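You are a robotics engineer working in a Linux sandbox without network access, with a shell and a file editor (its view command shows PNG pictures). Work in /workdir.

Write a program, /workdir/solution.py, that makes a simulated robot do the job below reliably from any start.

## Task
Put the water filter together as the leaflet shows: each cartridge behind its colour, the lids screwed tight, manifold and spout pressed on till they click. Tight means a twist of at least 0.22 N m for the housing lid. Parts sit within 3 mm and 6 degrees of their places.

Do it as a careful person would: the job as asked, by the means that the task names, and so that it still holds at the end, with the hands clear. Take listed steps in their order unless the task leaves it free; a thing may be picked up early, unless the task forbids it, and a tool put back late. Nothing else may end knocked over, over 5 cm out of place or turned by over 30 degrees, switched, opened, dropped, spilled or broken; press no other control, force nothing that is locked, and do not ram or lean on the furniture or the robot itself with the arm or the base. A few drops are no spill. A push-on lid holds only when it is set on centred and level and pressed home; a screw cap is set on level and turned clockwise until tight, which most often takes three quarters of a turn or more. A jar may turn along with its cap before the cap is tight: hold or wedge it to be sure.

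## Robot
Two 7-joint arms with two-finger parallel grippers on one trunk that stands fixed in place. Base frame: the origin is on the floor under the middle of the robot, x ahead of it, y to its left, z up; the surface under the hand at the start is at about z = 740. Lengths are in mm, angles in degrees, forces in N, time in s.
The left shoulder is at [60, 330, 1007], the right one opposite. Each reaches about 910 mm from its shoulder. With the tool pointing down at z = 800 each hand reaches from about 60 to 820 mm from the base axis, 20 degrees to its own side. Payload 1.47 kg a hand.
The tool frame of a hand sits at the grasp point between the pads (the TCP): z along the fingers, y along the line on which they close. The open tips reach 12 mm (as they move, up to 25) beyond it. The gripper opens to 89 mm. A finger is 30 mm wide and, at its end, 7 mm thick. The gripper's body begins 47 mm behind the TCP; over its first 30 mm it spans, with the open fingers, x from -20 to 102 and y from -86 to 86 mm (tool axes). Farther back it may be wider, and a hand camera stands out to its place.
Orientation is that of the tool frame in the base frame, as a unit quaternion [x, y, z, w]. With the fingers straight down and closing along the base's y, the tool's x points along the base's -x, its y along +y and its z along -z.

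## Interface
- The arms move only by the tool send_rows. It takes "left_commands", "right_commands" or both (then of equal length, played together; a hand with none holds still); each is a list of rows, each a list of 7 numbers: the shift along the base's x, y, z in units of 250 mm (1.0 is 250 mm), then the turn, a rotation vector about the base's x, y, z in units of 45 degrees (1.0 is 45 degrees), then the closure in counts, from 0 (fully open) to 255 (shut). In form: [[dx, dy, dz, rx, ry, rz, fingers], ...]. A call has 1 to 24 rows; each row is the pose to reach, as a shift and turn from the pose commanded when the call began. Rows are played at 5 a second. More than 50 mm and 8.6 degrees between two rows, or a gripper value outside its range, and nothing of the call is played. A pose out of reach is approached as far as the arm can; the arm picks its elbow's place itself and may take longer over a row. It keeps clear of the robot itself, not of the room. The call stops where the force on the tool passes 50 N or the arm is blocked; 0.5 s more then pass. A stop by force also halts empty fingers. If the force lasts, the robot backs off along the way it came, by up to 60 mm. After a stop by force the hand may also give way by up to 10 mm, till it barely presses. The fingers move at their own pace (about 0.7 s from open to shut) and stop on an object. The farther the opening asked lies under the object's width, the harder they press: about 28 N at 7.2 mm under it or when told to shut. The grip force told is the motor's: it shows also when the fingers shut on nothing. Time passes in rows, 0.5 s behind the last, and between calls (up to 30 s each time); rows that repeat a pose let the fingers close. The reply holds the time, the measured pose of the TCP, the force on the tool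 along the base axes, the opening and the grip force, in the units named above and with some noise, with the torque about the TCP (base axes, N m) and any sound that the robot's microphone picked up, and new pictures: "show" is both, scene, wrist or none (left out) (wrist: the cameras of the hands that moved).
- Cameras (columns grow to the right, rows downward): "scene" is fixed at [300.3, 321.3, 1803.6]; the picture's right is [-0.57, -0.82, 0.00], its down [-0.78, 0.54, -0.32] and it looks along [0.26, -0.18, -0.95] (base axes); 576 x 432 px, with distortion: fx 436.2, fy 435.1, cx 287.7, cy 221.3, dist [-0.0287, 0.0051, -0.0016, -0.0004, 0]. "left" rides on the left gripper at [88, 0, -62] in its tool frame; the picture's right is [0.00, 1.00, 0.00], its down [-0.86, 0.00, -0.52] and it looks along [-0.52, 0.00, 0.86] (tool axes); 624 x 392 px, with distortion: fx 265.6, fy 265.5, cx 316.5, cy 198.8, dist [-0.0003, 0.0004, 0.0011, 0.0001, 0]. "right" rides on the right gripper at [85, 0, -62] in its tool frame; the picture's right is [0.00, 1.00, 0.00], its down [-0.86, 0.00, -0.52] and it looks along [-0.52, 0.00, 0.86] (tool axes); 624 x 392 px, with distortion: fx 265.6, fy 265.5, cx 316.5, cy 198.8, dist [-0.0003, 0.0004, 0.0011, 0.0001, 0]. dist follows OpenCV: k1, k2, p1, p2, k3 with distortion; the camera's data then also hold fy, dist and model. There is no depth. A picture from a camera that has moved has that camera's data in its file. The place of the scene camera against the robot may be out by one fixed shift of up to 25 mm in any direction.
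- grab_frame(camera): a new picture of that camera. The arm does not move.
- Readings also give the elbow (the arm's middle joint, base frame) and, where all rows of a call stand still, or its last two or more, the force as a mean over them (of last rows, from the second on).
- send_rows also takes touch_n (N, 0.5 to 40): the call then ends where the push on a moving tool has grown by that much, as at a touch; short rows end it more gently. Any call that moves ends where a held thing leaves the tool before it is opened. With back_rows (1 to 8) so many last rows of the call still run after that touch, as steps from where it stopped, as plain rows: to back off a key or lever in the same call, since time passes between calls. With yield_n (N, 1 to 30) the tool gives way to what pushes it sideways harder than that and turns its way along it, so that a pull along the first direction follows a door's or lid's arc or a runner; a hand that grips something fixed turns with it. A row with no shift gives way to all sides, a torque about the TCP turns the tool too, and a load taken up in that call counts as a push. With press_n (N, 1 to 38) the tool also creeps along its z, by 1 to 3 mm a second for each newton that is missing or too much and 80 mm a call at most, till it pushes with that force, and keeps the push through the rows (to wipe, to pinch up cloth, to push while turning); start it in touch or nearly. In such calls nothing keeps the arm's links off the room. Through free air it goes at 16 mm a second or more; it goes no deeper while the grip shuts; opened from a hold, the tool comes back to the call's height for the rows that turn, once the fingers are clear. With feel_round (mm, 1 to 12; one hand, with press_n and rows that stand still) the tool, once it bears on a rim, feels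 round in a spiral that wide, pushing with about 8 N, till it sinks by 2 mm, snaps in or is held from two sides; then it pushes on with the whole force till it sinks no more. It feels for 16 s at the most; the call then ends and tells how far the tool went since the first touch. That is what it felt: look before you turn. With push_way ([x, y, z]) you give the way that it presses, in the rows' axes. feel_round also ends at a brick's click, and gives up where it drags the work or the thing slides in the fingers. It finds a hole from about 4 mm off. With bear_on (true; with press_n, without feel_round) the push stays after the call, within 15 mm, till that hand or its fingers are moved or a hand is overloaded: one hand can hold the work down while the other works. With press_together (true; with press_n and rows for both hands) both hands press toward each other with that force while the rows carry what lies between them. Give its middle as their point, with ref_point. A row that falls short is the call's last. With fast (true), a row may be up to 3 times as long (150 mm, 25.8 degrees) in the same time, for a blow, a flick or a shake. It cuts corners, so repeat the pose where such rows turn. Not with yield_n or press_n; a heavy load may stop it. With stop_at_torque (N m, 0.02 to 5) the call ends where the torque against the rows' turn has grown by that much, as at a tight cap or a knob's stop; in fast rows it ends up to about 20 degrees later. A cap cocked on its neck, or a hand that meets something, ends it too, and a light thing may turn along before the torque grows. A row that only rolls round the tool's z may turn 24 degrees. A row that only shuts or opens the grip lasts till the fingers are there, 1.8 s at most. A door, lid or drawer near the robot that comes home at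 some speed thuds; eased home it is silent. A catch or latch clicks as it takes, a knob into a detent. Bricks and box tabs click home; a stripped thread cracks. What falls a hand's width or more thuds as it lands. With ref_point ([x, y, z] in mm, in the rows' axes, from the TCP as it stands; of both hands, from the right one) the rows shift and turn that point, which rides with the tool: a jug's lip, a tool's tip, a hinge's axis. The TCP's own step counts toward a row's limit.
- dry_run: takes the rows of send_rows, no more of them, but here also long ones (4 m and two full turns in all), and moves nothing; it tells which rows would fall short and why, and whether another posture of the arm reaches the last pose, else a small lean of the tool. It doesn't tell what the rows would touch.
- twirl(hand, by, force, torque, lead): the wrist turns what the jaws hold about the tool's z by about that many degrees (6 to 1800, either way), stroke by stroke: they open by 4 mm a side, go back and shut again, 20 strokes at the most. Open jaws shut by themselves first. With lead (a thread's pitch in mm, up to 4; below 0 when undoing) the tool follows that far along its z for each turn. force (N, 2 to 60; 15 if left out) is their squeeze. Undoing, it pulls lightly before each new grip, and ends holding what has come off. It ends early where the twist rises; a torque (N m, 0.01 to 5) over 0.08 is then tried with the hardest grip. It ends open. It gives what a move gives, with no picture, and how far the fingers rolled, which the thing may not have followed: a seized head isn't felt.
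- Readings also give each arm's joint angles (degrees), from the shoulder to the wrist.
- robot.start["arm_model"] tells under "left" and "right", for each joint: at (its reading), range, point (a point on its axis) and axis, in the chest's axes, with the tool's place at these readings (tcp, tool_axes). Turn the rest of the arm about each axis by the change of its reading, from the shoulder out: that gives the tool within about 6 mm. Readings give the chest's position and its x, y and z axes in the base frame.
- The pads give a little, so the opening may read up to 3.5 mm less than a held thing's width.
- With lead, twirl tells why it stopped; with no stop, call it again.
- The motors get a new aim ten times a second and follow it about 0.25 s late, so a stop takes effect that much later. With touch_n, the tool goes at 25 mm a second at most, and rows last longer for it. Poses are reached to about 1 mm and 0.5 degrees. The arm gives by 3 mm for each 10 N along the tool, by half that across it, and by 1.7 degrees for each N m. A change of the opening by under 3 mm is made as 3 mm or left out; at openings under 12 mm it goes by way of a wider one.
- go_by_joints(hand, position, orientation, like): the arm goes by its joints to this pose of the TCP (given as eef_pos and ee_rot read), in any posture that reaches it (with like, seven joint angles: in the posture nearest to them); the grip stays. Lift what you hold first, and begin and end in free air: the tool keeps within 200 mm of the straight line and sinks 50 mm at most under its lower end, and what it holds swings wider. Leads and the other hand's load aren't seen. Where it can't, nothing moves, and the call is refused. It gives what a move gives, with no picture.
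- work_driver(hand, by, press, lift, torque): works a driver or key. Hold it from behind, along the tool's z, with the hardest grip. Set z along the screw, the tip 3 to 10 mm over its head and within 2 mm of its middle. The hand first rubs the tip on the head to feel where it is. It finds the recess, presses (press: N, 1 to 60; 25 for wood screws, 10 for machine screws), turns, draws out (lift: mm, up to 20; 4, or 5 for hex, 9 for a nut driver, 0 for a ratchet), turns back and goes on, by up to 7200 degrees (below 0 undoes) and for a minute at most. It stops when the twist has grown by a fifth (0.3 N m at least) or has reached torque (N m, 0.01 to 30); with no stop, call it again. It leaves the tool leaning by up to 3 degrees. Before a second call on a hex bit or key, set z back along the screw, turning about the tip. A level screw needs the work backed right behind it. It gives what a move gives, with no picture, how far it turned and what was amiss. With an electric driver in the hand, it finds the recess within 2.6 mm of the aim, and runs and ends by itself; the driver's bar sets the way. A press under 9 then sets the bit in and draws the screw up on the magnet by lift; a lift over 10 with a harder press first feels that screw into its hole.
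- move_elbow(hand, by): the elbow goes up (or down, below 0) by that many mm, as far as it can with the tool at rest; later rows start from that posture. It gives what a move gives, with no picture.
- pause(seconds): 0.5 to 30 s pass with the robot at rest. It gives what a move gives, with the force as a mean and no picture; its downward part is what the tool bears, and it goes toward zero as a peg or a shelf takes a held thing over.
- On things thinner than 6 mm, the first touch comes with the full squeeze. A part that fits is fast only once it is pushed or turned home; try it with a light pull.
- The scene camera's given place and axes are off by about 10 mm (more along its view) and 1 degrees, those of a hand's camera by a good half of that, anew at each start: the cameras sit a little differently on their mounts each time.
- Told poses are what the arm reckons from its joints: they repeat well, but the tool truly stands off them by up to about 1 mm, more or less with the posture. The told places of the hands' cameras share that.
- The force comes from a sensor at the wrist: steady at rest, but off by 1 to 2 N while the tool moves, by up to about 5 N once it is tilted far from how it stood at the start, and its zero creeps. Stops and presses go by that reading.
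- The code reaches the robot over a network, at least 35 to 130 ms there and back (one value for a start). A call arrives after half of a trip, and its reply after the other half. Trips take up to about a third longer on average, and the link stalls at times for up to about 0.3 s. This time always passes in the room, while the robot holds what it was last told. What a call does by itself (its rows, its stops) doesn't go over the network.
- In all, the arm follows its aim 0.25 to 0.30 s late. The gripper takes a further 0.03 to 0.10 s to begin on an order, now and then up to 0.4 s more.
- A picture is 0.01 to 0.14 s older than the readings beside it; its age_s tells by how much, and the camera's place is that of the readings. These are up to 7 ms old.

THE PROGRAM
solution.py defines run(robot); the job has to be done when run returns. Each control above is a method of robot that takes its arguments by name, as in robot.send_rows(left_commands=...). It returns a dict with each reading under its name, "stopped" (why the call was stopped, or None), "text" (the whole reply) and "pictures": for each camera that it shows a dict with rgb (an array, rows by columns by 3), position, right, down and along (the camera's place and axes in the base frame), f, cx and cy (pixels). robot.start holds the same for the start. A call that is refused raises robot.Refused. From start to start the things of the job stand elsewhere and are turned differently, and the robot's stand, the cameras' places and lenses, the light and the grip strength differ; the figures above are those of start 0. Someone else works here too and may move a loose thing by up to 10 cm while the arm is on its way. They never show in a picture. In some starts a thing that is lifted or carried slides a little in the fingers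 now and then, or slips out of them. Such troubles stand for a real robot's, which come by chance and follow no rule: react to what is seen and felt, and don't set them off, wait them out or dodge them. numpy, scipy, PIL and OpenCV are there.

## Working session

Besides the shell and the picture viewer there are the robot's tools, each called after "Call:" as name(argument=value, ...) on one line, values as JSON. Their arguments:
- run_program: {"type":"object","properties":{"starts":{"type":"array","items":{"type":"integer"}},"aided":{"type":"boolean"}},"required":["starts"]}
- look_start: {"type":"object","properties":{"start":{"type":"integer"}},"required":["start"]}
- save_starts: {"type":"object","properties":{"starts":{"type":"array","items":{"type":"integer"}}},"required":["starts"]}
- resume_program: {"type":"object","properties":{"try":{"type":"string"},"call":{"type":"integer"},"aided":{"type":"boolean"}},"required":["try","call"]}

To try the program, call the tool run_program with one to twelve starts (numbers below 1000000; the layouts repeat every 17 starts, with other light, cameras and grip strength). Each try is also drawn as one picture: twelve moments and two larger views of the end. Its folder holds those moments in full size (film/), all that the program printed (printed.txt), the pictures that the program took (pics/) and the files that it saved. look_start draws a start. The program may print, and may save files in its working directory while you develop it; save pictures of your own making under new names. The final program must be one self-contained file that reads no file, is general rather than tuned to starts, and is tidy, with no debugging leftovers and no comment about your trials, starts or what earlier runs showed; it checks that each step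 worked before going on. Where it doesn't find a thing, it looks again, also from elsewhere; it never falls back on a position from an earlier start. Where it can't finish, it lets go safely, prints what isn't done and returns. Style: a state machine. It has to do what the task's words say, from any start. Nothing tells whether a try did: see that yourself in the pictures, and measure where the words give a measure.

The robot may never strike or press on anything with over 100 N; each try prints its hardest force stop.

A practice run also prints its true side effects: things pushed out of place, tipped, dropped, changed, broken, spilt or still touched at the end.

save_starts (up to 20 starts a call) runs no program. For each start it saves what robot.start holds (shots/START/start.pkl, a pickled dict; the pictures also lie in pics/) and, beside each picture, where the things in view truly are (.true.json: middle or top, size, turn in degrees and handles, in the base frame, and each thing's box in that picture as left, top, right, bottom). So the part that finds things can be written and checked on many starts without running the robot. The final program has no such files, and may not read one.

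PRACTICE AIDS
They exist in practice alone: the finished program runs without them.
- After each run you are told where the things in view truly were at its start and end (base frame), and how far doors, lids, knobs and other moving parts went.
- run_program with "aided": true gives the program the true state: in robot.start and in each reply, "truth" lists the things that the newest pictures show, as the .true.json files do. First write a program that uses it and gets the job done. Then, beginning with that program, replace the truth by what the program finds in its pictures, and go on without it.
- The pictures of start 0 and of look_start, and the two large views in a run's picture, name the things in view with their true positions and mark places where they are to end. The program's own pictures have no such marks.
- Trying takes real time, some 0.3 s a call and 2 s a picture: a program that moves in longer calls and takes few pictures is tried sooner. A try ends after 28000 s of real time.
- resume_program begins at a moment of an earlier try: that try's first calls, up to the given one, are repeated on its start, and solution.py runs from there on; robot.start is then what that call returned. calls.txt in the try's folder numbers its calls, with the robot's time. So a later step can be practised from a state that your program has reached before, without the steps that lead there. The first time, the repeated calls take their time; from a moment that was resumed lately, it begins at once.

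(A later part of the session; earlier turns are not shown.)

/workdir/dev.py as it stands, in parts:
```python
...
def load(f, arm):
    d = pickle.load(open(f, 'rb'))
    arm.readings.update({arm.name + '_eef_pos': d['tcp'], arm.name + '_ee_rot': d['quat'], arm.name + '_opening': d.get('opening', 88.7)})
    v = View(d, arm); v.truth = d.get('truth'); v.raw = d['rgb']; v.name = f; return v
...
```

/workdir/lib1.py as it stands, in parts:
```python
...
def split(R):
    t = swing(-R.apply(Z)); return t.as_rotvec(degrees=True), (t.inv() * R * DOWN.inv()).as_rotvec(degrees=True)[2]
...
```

```bash
cd /workdir && sed -n 260,482p src/d_parts.py; ls runs/049_start27/ | grep -E "^v0(19|20|21)"; ls runs/049_start25 | grep -E "^v04[5-9]"; cat dev.py; cat show.py; cat t5.py | head -30
```

```text
    width, gape, tips_at, lift = 36.4, 50, 70, 120
    waists, topples, lowest_grip = (84, 55, 30, 12), 12, 75
    entry, seat, home, drop = NECK_TOP, 45.0, 30.0, 10

    def __init__(self, colour):
        self.name, self.colour = f'{colour} cartridge', colour
        self.probes = (('hole', [(0, 0, 100)]), ('white', spots(circle(Z * 100, 12, 8))), (colour, self.side(0)))
        self.mark = self.probes[0]
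        self.fallen = Fallen(self, [turn(Y * tip) for tip in range(20, 131, 10)],
                             ((colour, [(-18, 0, 50)]), (colour, self.side(180)),
                              ('not ' + colour, [(0, y, z) for y in (-30, 30) for z in (20, 50, 80)]),
                              ('white', [(-18, 0, 4), (-18, 0, 96)])),
                             is_genuine=self.is_genuine, good_fit=0.62, twins=end_for_end(100))

    @staticmethod
    def side(facing):
        return spots(*(circle(Z * z, 18, 3, facing, 45) for z in (30, 52, 75)))

    def is_genuine(self, pose, views):
        """Tells the colours apart by the body beside its own cap, and the top from the foot by its hole."""
        shades = []
        for view in views:
            facing = bearing(pose.inverse() @ view.camera.p)
            cap, body = (view.project(pose @ points) for points in
                         (spots(circle(Z * 96, 18, 5, facing, 40)), self.side(facing)))
            if view.sample(view.clear, cap).min() > 0.5 and view.sample(view.clear, body).mean() > 0.6:
                shades.append(np.median(view.sample(view.rgb, body), 0) / np.median(view.sample(view.rgb, cap), 0))
        if not shades or not right_way_up(pose, views, 'hole', 100, 0, 0.18):
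            return False
        red, green, blue = np.median(shades, 0)
        return self.colour == ('orange' if red > 1.5 * blue else 'white' if green > 0.73 else 'black')

    def seated_outline(self, eye):
        return np.vstack([circle(Z * 100, 18, 24, bearing(eye) + 180, 105), circle(Z * 100.7, 4.7, 12)])

    def outline(self, eye):
        return np.vstack([self.seated_outline(eye), flanks(Z * 10, 17.85, 75, eye)])

    def held_outline(self, eye):
        facing = bearing(eye)
        return np.vstack([circle(Z * 100.7, 4.7, 12), circle(Z * 100, 18, 10, facing + 180, 50),
                          circle(Z * 92.2, 18, 10, facing, 50), circle(Z * 8, 17.5, 14, facing, 50),
                          flanks(Z * 12, 17.85, 65, eye, 12)])

    def fallen_outline(self, eye):
        hole = [circle(Z * 100.7, 4.7, 12)] if eye[2] > 130 else []
        return np.vstack([cylinder(17.9, 100, eye), *hole, *(circle(Z * z, 18, 6, bearing(eye), 50) for z in (8, 92.2))])


class Ring(Part):
    name = 'sealing ring'
    radius = 26.1
    rests = (resting(0, TABLE + 2.5), resting(0, TRAY_FLOOR + 2.5), resting(-10, TABLE + 13),
             resting(-22, TABLE + 13), resting(-22, TABLE + 18), resting(-32, TABLE + 15))
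    wall = spots(circle([0, 0, 0], radius, 24))
    probes = (('red', [(radius, 0, 0)]), ('red', wall[::2]))
    mark = probes[1]
    yaw_step = 15
    section = box_corners([-2.2, -2.2], [2.2, 2.2])
    signal = 'redness'
    spread = (4, 4, 4, 8, 8, 0)
    good_fit = 0.6
    bulk = np.c_[wall, np.full(len(wall), 2.5)]
    width, gape, lift, looks = 8.6, 21, 30, 2
    slack = (1, 1, 0.7, 8, 8, 2)
    entry, seat, home = 132.5, 132.5, FLANGE_TOP + 1.5

    def __init__(self):
        self.fallen = Fallen(self, [turn(Y * -tip) for tip in range(0, 61, 12)], self.probes)

    def aspect(self, pose):
        return self

    def outline(self, eye, count=32, spread=180.0):
        """Both borders of its wall, whose section is square."""
        wall = circle([0, 0, 0], self.radius, count, bearing(eye), spread)
        points, along = wall[:, :3], wall[:, 3:]
        corners = self.section[:, :1] * points[:, None] / self.radius + self.section[:, 1:] * Z
        right = np.cross(along, eye - points)
        corner = corners[np.arange(count), np.einsum('ijk,ik->ij', corners, right).argmax(1)]
        return np.vstack([np.c_[points + corner, along], np.c_[points - corner, -along]])

    def seated_outline(self, eye):
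        return self.outline(eye, 20, 95)

    def grips(self, pose, arm, blocks):
        """One finger inside the ring and one outside, since a grip round it only squashes it."""
        normal, half = pose.R[:, 2], self.gape / 2
        inward = heading(arm.azimuth(pose.p) + 180)
        ups = [normal] + [unit(Z + inward * slope) for slope in (0.07, 0.15, 0.3, 0.45)]
        ups += [unit(normal + Z), Z] if pose.tilt > 5 else []
        sole = list(itertools.product(np.linspace(-15, 15, 7), np.linspace(-half - 7, half + 7, 9), [0]))
        wall = pose @ spots(circle([0, 0, 0], self.radius, 120))
        for spin, up, aside in itertools.product(self.spins, ups, (0, 5, -5, 9, -9)):
            across = unit(np.cross(up, pose.R @ heading(spin + 90)))
            R = np.c_[np.cross(up, across), across, -up]
            tips = Pose(pose @ (24 * heading(spin)) + aside * R[:, 0] - 4.5 * up, R)
            points = tips @ sole
            tips += up * max(0, np.max(ground(blocks, points, 2) - points[:, 2]) / up[2])
            x, y, _ = np.abs(tips.inverse() @ wall).T
            cover = np.clip(2.2 + (wall - tips.p) @ up, 0, 4.4) / 4.4
            gripped = cover[(x < 15) & (y < half)].sum() / 23
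            trodden = cover[(x < 18.5) & (y > half - 3.2) & (y < half + 10.5)].sum()
            twisted = abs(math.degrees(math.asin(across @ normal)))
            if gripped > 0.3 and trodden < 0.2 and twisted < 22:
                cost = 40 * (1 - gripped) + twisted + norm(swing(up, normal))
                for half_turn in (0, 180):
                    yield tips @ Pose(Z * -tip_length(self.gape), turn(Z * half_turn)), cost

    def is_gripped(self, opening):
        return 2.5 < opening < 12

    def landings(self, home):
        hanging = [Pose(home.p + Z * 10, turn(21 * heading(angle))) for angle in range(0, 360, 45)]
        return [home, home + Z * 17, *hanging]


class Lid(Part):
    name = 'lid'
    rests = (resting(0, TRAY_FLOOR),)
    probes = (('white', [(0, 0, 49)]), ('blue', spots(circle(Z * 38, 21, 10, 0, 110))),
              ('blue', spots(circle(Z * 8, 27, 5, 0, 50))))
    mark = probes[1]
    good_fit = 0.62
    bulk = np.array([(0, 0, 26, 28)])
    width, gape, tips_at, lift = 56.1, 72, 8, 62
    waists, topples = (23,), 47
    entry, seat, home = NECK_TOP, 107.8, 100.0

    def __init__(self):
        shell = spots(circle(Z * 6, 23, 6), circle(Z * 32, 23, 6))
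        self.fallen = Fallen(self, [turn(Y * tip) for tip in range(15, 166, 15)],
                             (('blue', [(0, 0, 19)]), ('blue', shell)), most_alike=60, twins=end_for_end(38),
                             is_genuine=lambda pose, views: right_way_up(pose, views, 'white', 48, -10, -0.2))

    def fallen_outline(self, eye):
        nipple = [flanks(Z * 43, 5, 8, eye, 4)] if eye[2] > 0 else []
        return np.vstack([cylinder(28, 38, eye), *nipple])

    def outline(self, eye):
        facing = bearing(eye)
        return np.vstack([circle([0, 0, 0], 28.1, 14, facing, 60), circle(Z * 38, 27.5, 32),
                          flanks(Z * 5, 28, 27, eye, 4), flanks(Z * 43, 5, 6, eye, 3),
                          circle(Z * 39.5, 5, 5, facing, 60), circle(Z * 53, 4.3, 5, facing + 180, 60)])


class Manifold(Part):
    name = 'manifold'
    rests = (resting(0, TRAY_FLOOR),)
    probes = (('bluish', [(-14, 0, 28)]), ('bluish', [(-66.5, 0, 28)]), ('bluish', [(38.5, 0, 28)]),
              ('white', [(x, y, 28) for x in (-100, -46, 6, 60, 80) for y in (-6, 0, 6)]),
              ('hole', [(115, 0, 41.5)]))
    mark = probes[3]
    yaw_step = 2
    spread = (4, 4, 4, 0, 0, 2)
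    bulk = np.array([(x, 0, 16, 14) for x in range(-115, 116, 23)] + [(115, 0, 31, 11)])
    spins, round = (0, 180), False
    width, gape, tips_at, lift = 24.1, 35, 5, 65
    lookout = (-45, -95, 0)
    entry, seat, home = 153.0, 143.0, 141.0
    drop = 3

    def __init__(self):
        attitudes = [turn(Y * tip) @ turn(X * roll) for tip in range(-12, 13, 6) for roll in (-20, 0, 20)]
        self.fallen = Fallen(self, attitudes, self.probes, yaw_step=3)

    def outline(self, eye):
        parts = [circle([115, 0, 41.5], 6.3, 12)]
        for side in (1, -1):
            z = 13 if side * eye[1] > 12 else 28
            parts.append(line([-110, 11.85 * side, z], [100, 11.85 * side, z], 14))
            for x in (-57.8, -5.25, 47.3):
                parts += [line([x - 28, 1.72 * side, 28], [x - 15, 1.72 * side, 28], 3),
                          line([x - 10, 4.7 * side, 28], [x - 4, 1.9 * side, 28], 3),
                          line([x - 11.9, 3 * side, 28], [x - 11.9, 4 * side, 28], 2),
                          line([x - 30, 0.2 * side, 28], [x - 30, 0.6 * side, 28], 2)]
        return np.vstack(parts)


def spout_tube():
    """The middle line of the spout's tube, which bends toward its own x."""
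    def bend(x, z, radius, facing):
        return circle([x, z, 0], radius, 5, facing, 45)[:, [0, 2, 1, 3, 5, 4]]
    return np.vstack([line([0, 0, 54], [0, 0, 70], 5), bend(20, 72, 20, 135),
                      line([23, 0, 92], [53, 0, 92], 7), bend(56, 78, 14, 45),
                      line([70, 0, 76], [70, 0, 69], 3)])


class Spout(Part):
    name = 'spout'
    tube = spout_tube()
    holder = Pose([29, 90, 6], turn(Z * 180))
    probes = (('metal', tube[13:14, :3]), ('metal', tube[9:18:2, :3]))
    mark = probes[1]
    spread = (2, 2, 0.3, 1, 1, 3)
    good_fit = 0.33
    bulk = np.vstack([np.c_[tube[::2, :3], np.full(len(tube[::2]), 5.5)], [(0, 0, 9, 9), (0, 0, 35, 10)]])
    spins, leans, round, looks = (0,), (0, 8, -8, 16, -16), False, 2
    lookout = (0, 0, 20)
    width, gape, tips_at, lift = 9.9, 32, 46, 42
    waists, topples = (30, 60), 0
    entry, seat, home = 183.0, 170.0, 169.0
    drop = 9

    def __init__(self):
        attitudes = [turn(X * (side + tip)) @ turn(Z * roll)
                     for side in (90, -90) for tip in (-16, 0, 16) for roll in (-32, -16, 0, 16, 32)]
        self.fallen = Fallen(self, attitudes, (*self.probes, ('metal', self.tube[19::2, :3]),
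                                               ('metal', [(0, 0, z) for z in range(8, 80, 14)]),
                                               ('not metal', [(35, 0, 65), (30, 0, 30), (50, 0, 45), (-22, 0, 60)])))

    def is_gripped(self, opening):
        return 6.5 < opening < 21

    def outline(self, eye):
        aside = np.cross(self.tube[:, 3:], eye - self.tube[:, :3])
        aside = np.c_[4.3 * aside / np.linalg.norm(aside, axis=1, keepdims=True), 0 * aside]
        return np.vstack([self.tube + aside, self.tube - aside, circle(Z * 45, 8.5, 16)])

    def fallen_outline(self, eye):
        ends = [circle(Z * z, 8.2, 4, bearing(eye), 70) for z in (13, 45)]
        return np.vstack([self.outline(eye)[:-16], *ends, flanks(Z * 16, 8.2, 26, eye, 8),
                          flanks(Z * 2, 5, 8, eye, 3), circle(Z * 0, 5, 3, bearing(eye), 50)])
v0196_check_sealing.pkl
v0198_check_sealing.pkl
v0200_find_sealing.pkl
v0202_find_sealing.pkl
v0210_find_sealing.pkl
v0212_find_sealing.pkl
v0214_find_sealing.pkl
v0216_find_sealing.pkl
v0454_check_manifold.pkl
v0456_check_manifold.pkl
v0458_find_spout.pkl
v0460_find_spout.pkl
v0463_pick_spout.pkl
v0473_align_spout.pkl
v0476_align_spout.pkl
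v0479_align_spout.pkl
v0496_align_spout.pkl
import pickle, glob, os, time
from src.f_job import *
DATA = {8: 'runs/019_start8', **{s: f'runs/020_start{s}' for s in (1, 3, 6, 9, 11, 12, 14)}}
def load(f, arm):
    d = pickle.load(open(f, 'rb'))
    arm.readings.update({arm.name + '_eef_pos': d['tcp'], arm.name + '_ee_rot': d['quat'], arm.name + '_opening': d.get('opening', 88.7)})
    v = View(d, arm); v.truth = d.get('truth'); v.raw = d['rgb']; v.name = f; return v
def true(v, name): return [t for t in v.truth if name in t['name']]
def draw(v, pts, sc=3, pad=15, box=None, col=(0, 255, 255), cam=False):
    uv = v.pixels(pts[:, :3]) if cam else v.project(pts[:, :3])
    lo = np.clip(uv.min(0) - pad, 0, [600, 370]).astype(int); hi = np.clip(uv.max(0) + pad, lo + 10, [624, 392]).astype(int)
    if box: lo, hi = np.array(box[:2]), np.array(box[2:])
    im = cv2.resize(np.clip(v.raw[lo[1]:hi[1], lo[0]:hi[0], ::-1] * 1.3, 0, 255).astype(np.uint8), None, fx=sc, fy=sc, interpolation=cv2.INTER_CUBIC)
    for u in uv: cv2.circle(im, tuple(int(k) for k in ((u - lo + .5) * sc - .5)), 1, col, -1)
    return np.ascontiguousarray(im[::-1, ::-1])
def sheet(ims, cols, out='tmp/a.png'):
    H = max(i.shape[0] for i in ims); W = max(i.shape[1] for i in ims)
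    ims = [cv2.copyMakeBorder(i, 0, H - i.shape[0], 0, W - i.shape[1], 0) for i in ims]
    while len(ims) % cols: ims.append(np.zeros_like(ims[0]))
    cv2.imwrite(out, np.vstack([np.hstack(ims[i:i + cols]) for i in range(0, len(ims), cols)]))
def shown(pose, outline, v):
    return pose @ outline(pose.inverse() @ v.camera.p)[:, :3]
def rect(v, O, A, B, ar, br, sc=4, grid=10):
    a = np.arange(ar[0], ar[1], 1 / sc); b = np.arange(br[1], br[0], -1 / sc)
    P = np.array(O, float) + a[None, :, None] * np.array(A, float) + b[:, None, None] * np.array(B, float)
    uv = v.project(P).astype(np.float32)
    im = np.ascontiguousarray(np.clip(cv2.remap(v.raw, uv, None, cv2.INTER_CUBIC)[:, :, ::-1] * 1.3, 0, 255).astype(np.uint8))
    for t in range(int(np.ceil(ar[0] / grid) * grid), ar[1], grid):
        x = int((t - ar[0]) * sc); cv2.putText(im, str(t), (x - 10, 10), 0, 0.35, (0, 255, 255), 1)
        for w in range(int(np.ceil(br[0] / grid) * grid), br[1], grid):
            y = int((br[1] - w) * sc); cv2.drawMarker(im, (x, y), (0, 0, 255), cv2.MARKER_CROSS, 3, 1); cv2.putText(im, str(w), (0, y + 4), 0, 0.35, (0, 255, 255), 1)
    return im
def setup(s, h):
    cal = pickle.load(open('tmp/cal.pk', 'rb')); arm = Arm(None, h, {}); arm.camera, base = cal[s, h][:2]
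    if len(cal[s, h]) > 2: arm.white = cal[s, h][2]
    return arm, base, lambda n: load(f'{DATA[s]}/{h[0]}_{n}.pkl', arm)
def tpose(t, z): return Pose([*t['centre'][:2], z], turn(Z * t['yaw']))
_T = {}
def true(v, name):
    d = os.path.dirname(v.name)
    if d not in _T: _T[d] = pickle.load(open(d + '/r_sp1.pkl', 'rb'))['truth'] if os.path.exists(d + '/r_sp1.pkl') else None
    return [t for t in _T[d] or v.truth if name in t['name']]
def dims(model, g0, gs, pose, spread, views, signal):
    g0 = np.array(g0, float); gs = np.array(gs, float); g = g0.copy(); sp = np.array(spread, float)
    for reach in (4, 2, 1.5):
        obs = []
        for v in views:
            pl = v.camera.inverse() @ pose; eye = pl.inverse().p; o = model(g, eye)
            p, at, ac, _ = find_edges(v, pl, o, reach, signal); obs.append((eye, [np.flatnonzero((o[:, :3] == q).all(1))[0] for q in p], at, ac))
        r = lambda y: np.concatenate([((v.project(pose.nudged(y[:6] * sp) @ model(g0 + y[6:] * gs, e)[i, :3]) - at) * ac).sum(1) for v, (e, i, at, ac) in zip(views, obs)] + [y * .2])
        sol = least_squares(r, np.zeros(6 + len(g0)), loss='cauchy', f_scale=.4); pose = pose.nudged(sol.x[:6] * sp); g = g0 + sol.x[6:] * gs
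    return g, pose, np.mean(abs(sol.fun) < .7)
np.set_printoptions(suppress=True, linewidth=200)
def lv(f):
    d = pickle.load(open(f, 'rb')); arm = Arm(None, d['arm'], {}); arm.camera, arm.white = d['camera'], d['white']
    v = load(f, arm); v.held, v.base, v.x, v.part = d['held'], d['base'], d['x'], d['part']; return v
def now(v, name): return [t for t in v.truth if name in t['name']]
import sys,pickle,cv2,numpy as np
# usage: show.py out scale cols file[:x0,y0,x1,y1] ...
out,sc,cols=sys.argv[1],float(sys.argv[2]),int(sys.argv[3]); ims=[]
for a in sys.argv[4:]:
    f,*c=a.split(':')
    im=pickle.load(open(f,'rb'))['rgb'][:,:,::-1] if f.endswith('pkl') else cv2.imread(f)
    if c and c[0]:
        x0,y0,x1,y1=map(int,c[0].split(',')); im=im[y0:y1,x0:x1]
    if len(c)>1: im=im[::-1,::-1]
    ims.append(cv2.resize(np.ascontiguousarray(im),None,fx=sc,fy=sc,interpolation=cv2.INTER_CUBIC if sc>1 else cv2.INTER_AREA))
H=max(i.shape[0] for i in ims);W=max(i.shape[1] for i in ims)
ims=[cv2.copyMakeBorder(i,0,H-i.shape[0],0,W-i.shape[1],0) for i in ims]
while len(ims)%cols: ims.append(np.zeros_like(ims[0]))
cv2.imwrite(out,np.vstack([np.hstack(ims[i:i+cols]) for i in range(0,len(ims),cols)]))
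from dev import *
import devrun, types
def job_at(f):
    d=pickle.load(open(f,'rb')); j=Job(types.SimpleNamespace(start={})); devrun.restore(j,f,True); return j
if __name__=='__main__':
  ims=[]
  for r,pat in (('033_start10','j01[6-9]*_pick'),('033_start13','j02*_pick'),('033_start2','j01[5-6]*_pick')):
    f=sorted(glob.glob(f'runs/{r}/{pat}.pk'))[-1]; j=job_at(f)
    for p in j.loose[j.ring]:
        print(r,p.p.round(),round(p.tilt),'high',round(bearing(-p.R[:,2])),'in tray',(j.trays[j.left].inverse()@p.p).round(),[ (lambda g:g and round(g[0]))(j.plan_grip(a,p)) for a in (j.left,j.right)])
    n=int(f.split('/j')[1][:4]); v=lv([g for g in sorted(glob.glob(f'runs/{r}/v*find_sealing.pkl')) if int(g.split('/v')[1][:4])<=n][-2]); ims.append(np.ascontiguousarray(v.raw[::-1,::-1,::-1]))
  sheet(ims,3)
```

```bash
cd /workdir && python show.py tmp/a.png 1 2 runs/049_start27/v0200_find_sealing.pkl::r runs/049_start27/v0202_find_sealing.pkl::r runs/049_start27/v0210_find_sealing.pkl::r runs/049_start27/v0212_find_sealing.pkl::r; python show.py tmp/b.png 1 2 runs/049_start25/v0463_pick_spout.pkl::r runs/049_start25/v0473_align_spout.pkl::r runs/049_start25/v0479_align_spout.pkl::r runs/049_start25/v0496_align_spout.pkl::r
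```

```text
(no output)
```

View /workdir/tmp/a.png

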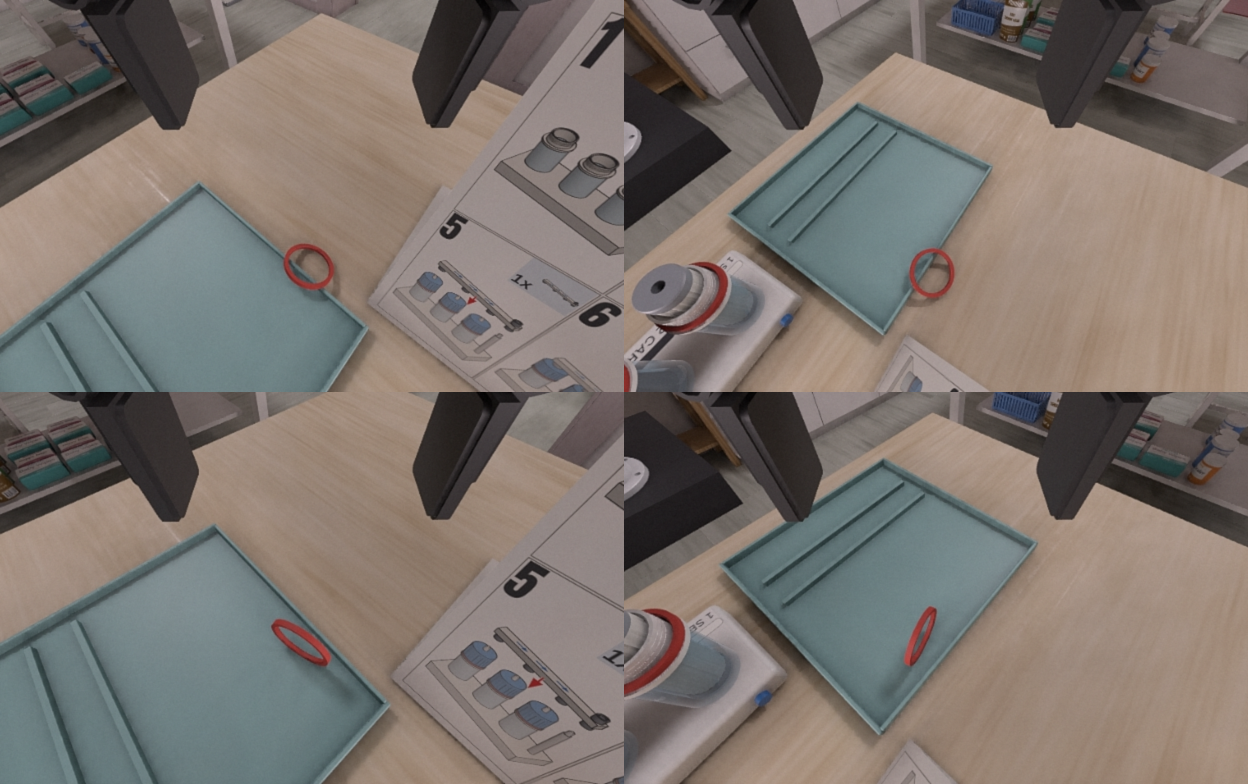

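View /workdir/tmp/b.png

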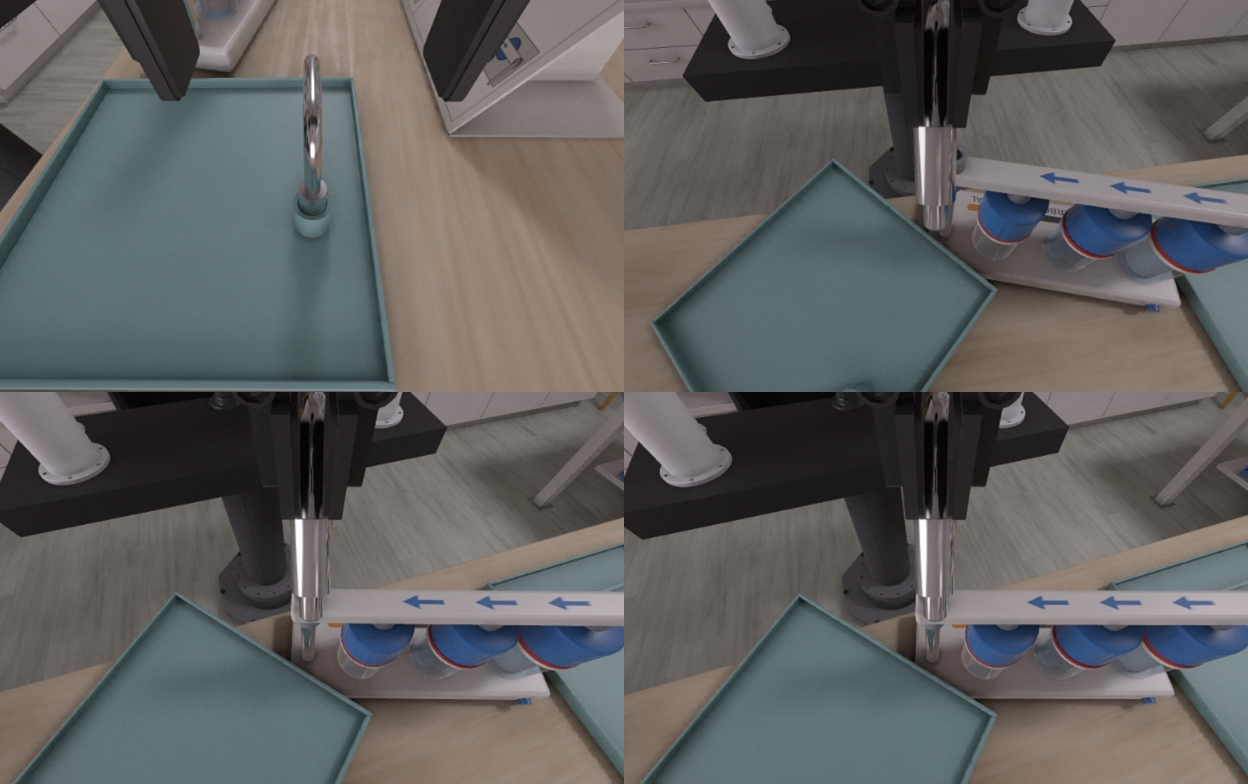

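```bash
cd /workdir && cat > tr.py <<'E'
import sys, glob, pickle
run = sys.argv[1]; names = sys.argv[2:]; last = {}
for f in sorted(glob.glob(f'runs/{run}/v*.pkl')):
    d = pickle.load(open(f, 'rb'))
    for t in d['truth'] or []:
        if any(n in t['name'] for n in names):
            v = [round(x) for x in (*t['centre'], t['yaw'], t['tilt'])]
            if t['name'] not in last or max(abs(a - b) for a, b in zip(v, last[t['name']])) > 1: print(f.split('/')[-1], t['name'], v); last[t['name']] = v
E
python tr.py 049_start25 base "lid tray" spout | head -40; sed -n 455,490p runs/049_start25/calls.txt
```

```text
v0004_survey_white.pkl water filter base [631, 99, 817, -94, 0]
v0004_survey_white.pkl swivel spout [758, -200, 795, -176, 1]
v0006_survey_white.pkl filter lid tray [668, -210, 758, -86, 0]
v0309_check_lid.pkl water filter base [631, 99, 817, -96, 0]
v0371_check_lid.pkl water filter base [627, 101, 817, -99, 0]
v0473_align_spout.pkl water filter base [607, 119, 817, -108, 0]
v0473_align_spout.pkl swivel spout [597, -16, 981, -106, 41]
v0473_align_spout.pkl filter lid tray [644, -150, 775, -49, 7]
v0476_align_spout.pkl swivel spout [592, 77, 893, 74, 41]
v0479_align_spout.pkl swivel spout [560, 6, 981, -112, 41]
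v0526_align_spout.pkl swivel spout [558, 7, 982, -113, 40]
v0673_align_spout.pkl swivel spout [558, 6, 980, -111, 41]
455 1009.0 s send_rows
456 1009.9 s send_rows
457 1013.3 s send_rows
458 1015.0 s send_rows
459 1018.1 s send_rows
460 1018.9 s send_rows
461 1024.2 s send_rows
462 1025.2 s send_rows
463 1026.0 s send_rows
464 1027.8 s send_rows
465 1028.7 s send_rows
466 1029.6 s send_rows
467 1030.5 s send_rows
468 1031.3 s send_rows
469 1035.4 s send_rows
470 1036.8 s send_rows
471 1038.4 s send_rows
472 1043.3 s send_rows
473 1044.2 s send_rows
474 1049.5 s send_rows
475 1051.9 s send_rows
476 1052.7 s send_rows
477 1058.0 s send_rows
478 1060.5 s send_rows
479 1061.3 s send_rows
480 1062.4 s send_rows
481 1063.3 s send_rows
482 1064.1 s send_rows
483 1065.0 s send_rows
484 1065.8 s send_rows
485 1070.7 s send_rows
486 1071.7 s send_rows
487 1072.8 s send_rows
488 1073.8 s send_rows
489 1074.9 s send_rows
490 1075.9 s send_rows
```

```bash
cd /workdir && cat > solution.py <<'E'
def run(robot):
    s = robot.start
    print({k: s[k] for k in s if k.startswith('right_')})
    r = robot.grab_frame(camera='right')
    for t in r['truth']:
        if 'spout' in t['name'] or 'tray' in t['name']: print(t)
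E
```

```text
(no output)
```

Call:
resume_program(try="049_start25", call=471, aided=true)

```text
start 25: the program ran to its end; ended at 1039 s after 1 calls; force stops 0; side effects: wf spout is still touched; picture: runs/050_start25/film.png
truly, at the start (base frame, mm): water filter base middle [631.0, 99.0, 817.0], turned -94.0 degrees; sediment cartridge middle [730.0, 445.0, 796.0], turned 35.0 degrees; sealing ring middle [845.0, 398.0, 751.0], turned 77.0 degrees; carbon cartridge middle [745.0, 327.0, 796.0], turned -90.0 degrees; sealing ring middle [829.0, 500.0, 754.0], turned -73.0 degrees; mineral cartridge middle [700.0, 640.0, 790.0], turned -36.0 degrees; sealing ring middle [717.0, 516.0, 754.0], turned 79.0 degrees; housing lid middle [588.0, -132.0, 772.0], turned -86.0 degrees; housing lid middle [594.0, -215.0, 772.0], turned -86.0 degrees; housing lid middle [599.0, -297.0, 772.0], turned -86.0 degrees; pipe manifold middle [683.0, -209.0, 767.0], turned -86.0 degrees; swivel spout middle [758.0, -200.0, 795.0], turned -176.0 degrees; cartridge tray middle [685.0, 410.0, 748.0], turned -90.0 degrees; filter lid tray middle [668.0, -210.0, 758.0], turned -86.0 degrees
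truly, at the end (base frame, mm): water filter base middle [627.0, 100.0, 817.0], turned -99.0 degrees; sediment cartridge middle [652.0, 202.0, 820.0], turned 3.0 degrees; sealing ring middle [640.0, 118.0, 837.0], turned -43.0 degrees; carbon cartridge middle [639.0, 118.0, 820.0], turned -106.0 degrees; sealing ring middle [626.0, 35.0, 837.0], turned 134.0 degrees; mineral cartridge middle [626.0, 36.0, 820.0], turned -96.0 degrees; sealing ring middle [652.0, 203.0, 837.0], turned 27.0 degrees; housing lid middle [652.0, 203.0, 866.0], turned 20.0 degrees; housing lid middle [639.0, 119.0, 866.0], turned 47.0 degrees; housing lid middle [626.0, 35.0, 866.0], turned 114.0 degrees; pipe manifold middle [634.0, 89.0, 902.0], turned -99.0 degrees; swivel spout middle [760.0, -200.0, 835.0], turned -178.0 degrees; filter lid tray middle [671.0, -208.0, 795.0], turned -87.0 degrees; water filter leaflet middle [970.0, 82.0, 873.0], turned -87.0 degrees
{'right_eef_pos': [762.0, -231.9, 858.8], 'right_ee_rot': [0.734, -0.679, -0.007, 0.001], 'right_ft_force': [0.9, -0.5, -5.9], 'right_ft_torque': [-0.03, -0.3, -0.02], 'right_opening': 9.9, 'right_gripper_force': 28.0, 'right_joint angles': [10.8, 62.8, -8.4, 38.2, 8.1, 79.9, 90.9], 'right_elbow': [341.1, -283.9, 1095.0]}
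{'name': 'swivel spout', 'centre': [760.0, -200.0, 835.0], 'size': [18.0, 84.0, 99.0], 'yaw': -178.0, 'tilt': 1, 'foot_top_z': [785.0, 886.0]}
{'name': 'filter lid tray', 'centre': [671.0, -208.0, 795.0], 'size': [270.0, 270.0, 36.0], 'yaw': -87.0, 'tilt': 2, 'foot_top_z': [771.0, 820.0]}
```

```bash
cd /workdir && cat > solution.py <<'E'
def run(robot):
    def show(s): print([s['right_' + k] for k in ('eef_pos', 'ee_rot', 'ft_force', 'ft_torque', 'opening')], (s.get('stopped') or '')[:30])
    show(robot.start)
    r = robot.send_rows(right_commands=[[0,0,0,0,0,0,255]]*2); show(r)
    for k in range(10):
        r = robot.send_rows(right_commands=[[0,0,3/250,0,0,0,255]]*2); show(r)
    r = robot.grab_frame(camera='right')
    for t in r['truth']:
        if 'spout' in t['name'] or 'tray' in t['name']: print(t)
E
```

```text
(no output)
```

Call:
resume_program(try="049_start25", call=469, aided=true)

```text
start 25: the program ran to its end; ended at 1047 s after 12 calls; force stops 0; side effects: wf spout is still touched; picture: runs/051_start25/film.png
truly, at the start (base frame, mm): water filter base middle [631.0, 99.0, 817.0], turned -94.0 degrees; sediment cartridge middle [730.0, 445.0, 796.0], turned 35.0 degrees; sealing ring middle [845.0, 398.0, 751.0], turned 77.0 degrees; carbon cartridge middle [745.0, 327.0, 796.0], turned -90.0 degrees; sealing ring middle [829.0, 500.0, 754.0], turned -73.0 degrees; mineral cartridge middle [700.0, 640.0, 790.0], turned -36.0 degrees; sealing ring middle [717.0, 516.0, 754.0], turned 79.0 degrees; housing lid middle [588.0, -132.0, 772.0], turned -86.0 degrees; housing lid middle [594.0, -215.0, 772.0], turned -86.0 degrees; housing lid middle [599.0, -297.0, 772.0], turned -86.0 degrees; pipe manifold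 middle [683.0, -209.0, 767.0], turned -86.0 degrees; swivel spout middle [758.0, -200.0, 795.0], turned -176.0 degrees; cartridge tray middle [685.0, 410.0, 748.0], turned -90.0 degrees; filter lid tray middle [668.0, -210.0, 758.0], turned -86.0 degrees
truly, at the end (base frame, mm): water filter base middle [627.0, 100.0, 817.0], turned -99.0 degrees; sediment cartridge middle [652.0, 202.0, 820.0], turned 3.0 degrees; sealing ring middle [640.0, 118.0, 837.0], turned -43.0 degrees; carbon cartridge middle [639.0, 118.0, 820.0], turned -106.0 degrees; sealing ring middle [626.0, 35.0, 837.0], turned 134.0 degrees; mineral cartridge middle [626.0, 36.0, 820.0], turned -96.0 degrees; sealing ring middle [652.0, 203.0, 837.0], turned 27.0 degrees; housing lid middle [652.0, 203.0, 866.0], turned 20.0 degrees; housing lid middle [639.0, 119.0, 866.0], turned 47.0 degrees; housing lid middle [626.0, 35.0, 866.0], turned 114.0 degrees; pipe manifold middle [634.0, 89.0, 902.0], turned -99.0 degrees; swivel spout middle [758.0, -200.0, 823.0], turned -177.0 degrees; filter lid tray middle [668.0, -210.0, 758.0], turned -86.0 degrees; water filter leaflet middle [970.0, 82.0, 873.0], turned -87.0 degrees
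[[759.9, -232.1, 816.1], [0.734, -0.679, -0.008, 0.003], [0.2, -1.0, -0.4], [0.16, 0.02, -0.01], 31.6] 
[[760.6, -232.1, 818.1], [0.734, -0.679, -0.007, 0.003], [0.8, -1.0, 2.2], [0.13, 0.01, -0.01], 9.9] 
[[760.3, -232.4, 819.6], [0.734, -0.679, -0.008, 0.001], [0.1, -0.3, -0.6], [0.13, -0.08, -0.02], 9.9] 
[[760.2, -232.2, 823.0], [0.735, -0.678, -0.007, 0.002], [0.7, -0.9, -0.3], [0.16, 0.09, -0.02], 9.9] 
[[760.4, -232.3, 825.9], [0.735, -0.678, -0.007, 0.002], [0.6, -0.6, -1.1], [0.11, 0.09, -0.01], 9.9] 
[[760.3, -232.3, 828.6], [0.735, -0.678, -0.007, 0.002], [0.4, -0.5, -1.1], [0.07, 0.05, -0.02], 9.9] 
[[760.4, -232.0, 831.5], [0.735, -0.678, -0.007, 0.002], [0.1, -0.7, -0.9], [0.11, 0.01, -0.01], 9.9] 
[[760.2, -232.2, 834.3], [0.735, -0.678, -0.007, 0.002], [0.6, -0.5, -0.6], [0.08, 0.08, 0.0], 9.9] 
[[759.8, -232.3, 837.5], [0.735, -0.678, -0.007, 0.002], [-0.1, -0.9, -0.6], [0.13, -0.02, -0.02], 9.9] 
[[759.9, -232.5, 840.7], [0.735, -0.678, -0.007, 0.002], [0.7, -1.1, -0.9], [0.18, 0.1, -0.02], 9.9] 
[[759.7, -232.3, 843.6], [0.735, -0.678, -0.007, 0.002], [0.2, -0.7, -0.7], [0.11, 0.03, -0.01], 9.9] 
[[759.9, -232.3, 846.4], [0.735, -0.678, -0.007, 0.002], [0.5, -1.0, -0.9], [0.14, 0.06, -0.01], 9.9] 
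{'name': 'swivel spout', 'centre': [758.0, -200.0, 823.0], 'size': [18.0, 84.0, 99.0], 'yaw': -177.0, 'tilt': 1, 'foot_top_z': [773.0, 873.0]}
{'name': 'filter lid tray', 'centre': [668.0, -210.0, 758.0], 'size': [270.0, 270.0, 36.0], 'yaw': -86.0, 'tilt': 0, 'foot_top_z': [740.0, 776.0]}
```

```bash
cd /workdir && sed -n '/^#37[0-9] /,$p' runs/049_start19/log.txt | cut -c1-170 | grep -v "^   >" | head -90; python tr.py 049_start23 spout | tail -2; tail -5 runs/049_start23/log.txt
```

```text
#373 774s find [spout]
   right [ 625.1 -290.4  746. ] err [ 0.2 -1.1  0.1] tilt 0.3/1
#377 781s pick [spout]
   tool [ 625.1 -290.   816.4] lean [-0.5  0.   0. ] twist 274 opening 10.0 held [-1.   0.  71.2]
#385 797s align [spout]
   #386 send_rows stopped: stopped in row 11 (right hand): the held thing left the tool; the commanded pose is now the measured one 
   TROUBLE it slipped out of the fingers right [ 545.3 -143.6  908.4] 0.0
#386 800s recover [spout]
#388 803s seek [spout]
   loose [([521.0, -191.0, 752.0], 81, 'err [0.3 0.2 0. ] tilt 81.0/83')]
#397 824s find [spout]
   right [ 520.2 -191.4  753.3] err [0.  0.2 1. ] tilt 82.0/83
#406 873s pick [spout]
   tool [ 521.7 -162.2  773.4] lean [0. 0. 0.] twist 293 opening 17.6 held [29.3  0.  21.1]
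#414 896s align [spout]
#414 896s put_down [spout]
#421 910s find [spout]
   TROUBLE it is not where it was seen right [ 554.9 -266.9  888.2] 88.8
#430 932s recover [spout]
#432 943s find [spout]
   right [ 520.2 -191.4  753.3] err [-70.   58.2  -2. ] tilt 82.0/93
#432 943s sweep [spout]
#443 965s find [spout]
   TROUBLE it is not where it was seen right [ 199.  -664.4  915.4] 88.8
#451 1012s recover [spout]
#453 1023s find [spout]
   TROUBLE it is not where it was seen right [ 634.4 -723.2  930.9] 88.8
#463 1047s recover [spout]
#465 1072s find [spout]
   right [ 520.2 -191.4  753.3] err [-70.   58.2  -2. ] tilt 82.0/93
#465 1072s sweep [spout]
#474 1094s find [spout]
   TROUBLE it is not where it was seen right [ 629.  -736.6  928.5] 88.8
#482 1140s recover [spout]
#484 1165s find [spout]
   TROUBLE it is not where it was seen right [ 640.2 -719.5  929.1] 88.8
#495 1191s recover [spout]
#497 1217s find [spout]
   TROUBLE it is not where it was seen right [ 616.4 -746.1  950.1] 88.8
#508 1243s recover [spout]
#510 1268s find [spout]
   TROUBLE it is not where it was seen right [ 662.2 -700.5  903. ] 88.8
#521 1295s recover [spout]
#523 1325s find [spout]
   TROUBLE it is not where it was seen right [ 680.4 -657.9  928.3] 88.8
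#534 1351s recover [spout]
#536 1376s find [spout]
   TROUBLE it is not where it was seen right [ 597.  -780.2  917.2] 88.8
#547 1403s recover [spout]
#549 1427s find [spout]
   TROUBLE it is not where it was seen right [ 624.7 -753.4  893.9] 88.8
#560 1454s recover [spout]
#562 1471s find [spout]
   TROUBLE it is not where it was seen right [ 659.7 -697.1  909.6] 88.8
#573 1498s recover [spout]
#575 1520s find [spout]
   TROUBLE it is not where it was seen right [ 614.2 -314.5 1014.5] 88.8
#586 1546s recover [spout]
#588 1556s find [spout]
   right [ 600.  -153.2  757.2] err [-0.1  0.3  0.9] tilt 92.1/93
#597 1578s pick [spout]
   tool [ 560.6 -163.2  775.1] lean [ 10.3 -38.7   0. ] twist 184 opening 18.0 held [19.   0.  40.1]
#608 1601s align [spout]
   #609 posture right [-78.6, 39.7, 99.5, 133.8, -11.0, 28.3, 80.6]
#616 1614s set_on [spout]
   felt {'stopped': 'stopped in row 3 (right hand): it sank and bears again, or is held from two sides; the commanded pose is now the measured one', 'time': 1622.5, 'the 
   #619 send_rows stopped: stopped in row 3 (right hand): it sank and bears again, or is held from two sides; the commanded pose is now t 
   foot [ 0.2 -2.   1.3]
#619 1622s press [spout]
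   #622 heard snap ([0.6, -0.5, 1.1], [-1.3, 1.8, 11.9])
#625 1629s check [spout]
   q 0.64 off [-0.8 -1.8  1.1] err [ 1.1 -0.4  0.6] tilt 0.9/0 high 345
#630 1641s finish [spout]
v0454_align_spout.pkl swivel spout [425, 74, 1006, -91, 0]
v0474_check_spout.pkl swivel spout [424, 74, 959, -91, 0]
   #468 heard snap ([0.5, 0.7, 0.4], [-2.6, -0.2, 16.6])
#471 940s check [spout]
   q 0.61 off [-0.1 -1.   1.3] err [1.  0.4 0.1] tilt 1.1/0 high 44
#476 949s finish [spout]
   > The water filter is put together.
```

```bash
cd /workdir && ls runs/049_start19 | grep -E "^v04[2-4]"; python show.py tmp/a.png 1 2 $(ls runs/049_start19/v042[2-9]_find* runs/049_start19/v0430_find* | sed 's/$/::r/'); sed -n 27,206p src/b_vision.py
```

```text
v0424_find_spout.pkl
v0426_find_spout.pkl
v0428_find_spout.pkl
v0430_find_spout.pkl
v0437_sweep_spout.pkl
v0439_sweep_spout.pkl
v0441_sweep_spout.pkl
v0443_sweep_spout.pkl
v0445_find_spout.pkl
v0447_find_spout.pkl
v0449_find_spout.pkl
# ---------------------------------------------------------------------------------------------
# Pictures
# ---------------------------------------------------------------------------------------------

def ramp(x, low, high):
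    return np.clip((x - low) / (high - low), 0, 1)


class View:
    """A hand camera's picture, with the tool's pose when it was taken."""

    def __init__(self, picture, arm):
        self.arm, self.opening = arm, arm.opening
        axes = np.array([picture['right'], picture['down'], picture['along']], float).T
        self.tool = Pose(arm.pose.p, Rotation.from_matrix(axes @ CAMERA.R.T).as_matrix())
        self.rgb = cv2.GaussianBlur(np.asarray(picture['rgb'], np.float32), (0, 0), 0.6)
        self.focus = np.array([picture['f'], picture.get('fy', picture['f'])], float)
        self.middle = np.array([picture['cx'], picture['cy']], float)
        self.distortion = np.array(picture.get('dist', np.zeros(5)), float)

    @property
    def camera(self):
        return self.tool @ self.arm.camera

    def pixels(self, points):
        """Where points given in the camera's frame show in the picture."""
        depth = np.maximum(points[..., 2], 1.0)
        x, y = np.clip(points[..., 0] / depth, -3, 3), np.clip(points[..., 1] / depth, -3, 3)
        k1, k2, p1, p2, _ = self.distortion
        r2 = x * x + y * y
        scale = 1 + r2 * (k1 + k2 * r2)
        return np.stack([x * scale + 2 * p1 * x * y + p2 * (r2 + 2 * x * x),
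                         y * scale + 2 * p2 * x * y + p1 * (r2 + 2 * y * y)], -1) * self.focus + self.middle

    def project(self, points):
        return self.pixels(self.camera.inverse() @ points)

    def sample(self, image, pixels):
        flat = pixels.reshape(-1, 2).astype(np.float32)
        padded = np.resize(flat, (-(-len(flat) // 512), 512, 2))
        values = cv2.remap(image, padded, None, cv2.INTER_LINEAR)
        return values.reshape(-1, *image.shape[2:])[:len(flat)].reshape(pixels.shape[:-1] + image.shape[2:])

    def maps(self):
        """How far each pixel is of each colour, from 0 to 1."""
        rgb = cv2.GaussianBlur(self.rgb, (0, 0), 0.5) / self.arm.white + 0.02
        light = rgb[..., 1]
        r, b = np.log(rgb[..., 0] / light), np.log(rgb[..., 2] / light)
        tint = np.hypot(r + 0.02, b - 0.03)
        red = ramp(r + b, 0.2, 0.55) * ramp(rgb[..., 0], 0.1, 0.2)
        grey = np.log(light)
        return {'red': cv2.dilate(red, np.ones((3, 3))),
                'redness': (self.rgb / self.arm.white) @ np.float32([150, -250, 100]),
                'tealness': (self.rgb / self.arm.white) @ np.float32([-150, 150, 0]),
                'orange': ramp(-b, 0.25, 0.4) * ramp(r, 0.15, 0.25),
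                'blue': ramp(b, 0.12, 0.25) * ramp(-r, 0.15, 0.3),
                'bluish': cv2.dilate(ramp(b, 0.06, 0.12) * ramp(b - r, 0.15, 0.3), np.ones((3, 3))),
                'teal': ramp(-r - np.abs(b), 0.06, 0.14),
                'white': ramp(-tint, -0.14, -0.09) * ramp(light, 0.36, 0.5),
                'black': ramp(-tint, -0.25, -0.15) * ramp(-light, -0.7, -0.58),
                'hole': ramp(cv2.dilate(grey, np.ones((9, 9))) - grey, 0.25, 0.6),
                'metal': cv2.dilate(ramp(cv2.morphologyEx(grey, cv2.MORPH_GRADIENT, np.ones((5, 5))), 0.15, 0.35)
                                    * ramp(r, -0.12, -0.04) * ramp(-np.abs(b), -0.25, -0.15), np.ones((5, 5))),
                'vivid': (self.rgb / self.arm.white) @ np.float32([[80, 300, 0], [80, -300, -300], [80, 0, 300]]),
                'rgb': self.rgb}

    def clear(self):
        """0 where the fingers hide the room, else 1."""
        clear = np.zeros(self.rgb.shape[:2], np.float32)
        clear[3:-3, 3:-3] = 1
        for piece in gripper_pieces(self.opening)[:6]:
            hull = cv2.convexHull(self.pixels(self.arm.camera.inverse() @ piece).astype(np.int32))
            cv2.fillConvexPoly(clear, hull, 0)
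            cv2.polylines(clear, [hull], True, 0, 5)
        return clear


def look(arm):
    """A picture, taken after a still row so that the arm is at rest."""
    return View(arm.stay(show='wrist')['pictures'][arm.name], arm)


def level_grid(middle, radius, step):
    """Points on a level square; rows run along y and columns along x."""
    span = np.arange(-radius, radius + step / 2, step)
    return middle + span[None, :, None] * X + span[:, None, None] * Y


# ---------------------------------------------------------------------------------------------
# Fitting outlines to edges
# ---------------------------------------------------------------------------------------------
# An outline is an array with one row for each point: its place, and the way the edge runs there.

def circle(middle, radius, count=32, facing=0.0, spread=180.0):
    angles = np.radians(facing + spread * (2 * (np.arange(count) + 0.5) / count - 1))
    c, s = np.cos(angles), np.sin(angles)
    return np.c_[np.add(middle, radius * np.c_[c, s, 0 * c]), -s, c, 0 * c]


def line(a, b, count=8):
    return np.c_[np.linspace(a, b, count), np.tile(unit(np.subtract(b, a)), (count, 1))]


def flanks(foot, radius, height, eye, count=8):
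    """The two lines along which an upright cylinder is seen to end."""
    way = eye - foot
    half = math.degrees(math.acos(min(radius / max(norm(way[:2]), 1e-6), 1.0)))
    ends = [foot + radius * heading(bearing(way) + sign * half) for sign in (1, -1)]
    return np.vstack([line(end, end + Z * height, count) for end in ends])


def cylinder(radius, height, eye):
    """The border of an upright cylinder against what lies behind it."""
    ends = [circle(Z * z, radius, 12, bearing(eye) + 180 * beyond, 65)
            for z, beyond in ((0, eye[2] < 0), (height, eye[2] > height))]
    return np.vstack([*ends, flanks(Z * 5, radius, height - 10, eye, round(height / 7))])


def find_edges(view, place, outline, reach, signal):
    """The strongest edge within `reach` pixels of each outline point.

    A signal of one channel counts only where it is higher to the left of the outline.
    """
    points = outline[:, :3]
    at = view.pixels(place @ points)
    along = view.pixels(place @ (points + 0.1 * outline[:, 3:])) - at
    along /= np.maximum(np.linalg.norm(along, axis=1, keepdims=True), 1e-9)
    across = along[:, ::-1] * [-1, 1]
    offsets = np.arange(-reach - 1, reach + 1.01, 0.5)
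    spots = at[:, None] + offsets[:, None] * across[:, None]
    profile = sum(view.sample(view.maps[signal], spots + k * along[:, None]) for k in (-1, 0, 1)) / 3
    profile = profile.reshape(len(at), len(offsets), -1)
    fall = profile[:, :-2] - profile[:, 2:]
    slope = fall[..., 0] if fall.shape[2] == 1 else np.linalg.norm(fall, axis=2)
    before, here, after = slope[:, :-2], slope[:, 1:-1], slope[:, 2:]
    offsets = offsets[2:-2]
    worth = here * ((here >= before) & (here > after)) * np.exp(-0.7 * (offsets / reach) ** 2)
    rows, best = np.arange(len(at)), worth.argmax(1)
    before, here, after = before[rows, best], here[rows, best], after[rows, best]
    offset = offsets[best] + 0.25 * (after - before) / np.maximum(2 * here - before - after, 1e-6)
    seen = view.sample(view.clear, at) > 0.5
    found = seen & (worth[rows, best] > 2.5)
    return points[found], (at + offset[:, None] * across)[found], across[found], seen.sum()


def fit(placing, spread, outline, views, reaches=(5, 3, 2, 1.5), signal='rgb'):
    """Adjusts some unknowns until an outline lies on the pictures' edges.

    placing(x, view) is the thing's pose in that view's camera, spread the doubt of each unknown
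    and outline(eye) the thing's edges as seen from a point in its own frame. Gives the unknowns
    and the share of the outline that lies on an edge.
    """
    spread = np.array(spread, float)
    free = np.eye(len(spread))[spread > 0] * spread
    y = np.zeros(len(free))

    def misses(y):
        return np.concatenate([((view.pixels(placing(y @ free, view) @ points) - at) * across).sum(1)
                               for view, (points, at, across, _) in zip(views, edges)])

    for reach in reaches:
        places = [placing(y @ free, view) for view in views]
        edges = [find_edges(view, place, outline(place.inverse().p), reach, signal)
                 for view, place in zip(views, places)]
        scale = 0.25 * reach
        for _ in range(5):
            miss = misses(y)
            slopes = np.array([misses(y + 1e-3 * e) - miss for e in np.eye(len(y))]) / 1e-3
            weighted = slopes / (1 + (miss / scale) ** 2)
            y = y - np.linalg.solve(weighted @ slopes.T + np.eye(len(y)), weighted @ miss + y)
    seen = sum(edge[3] for edge in edges)
    return y @ free, np.sum(np.abs(misses(y)) < 0.7) / max(seen, 30)


def refine(pose, spread, outline, views, **options):
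    """Fits the pose of a thing at rest."""
    step, quality = fit(lambda x, view: view.camera.inverse() @ pose.nudged(x), spread, outline, views, **options)
    return pose.nudged(step), quality
```

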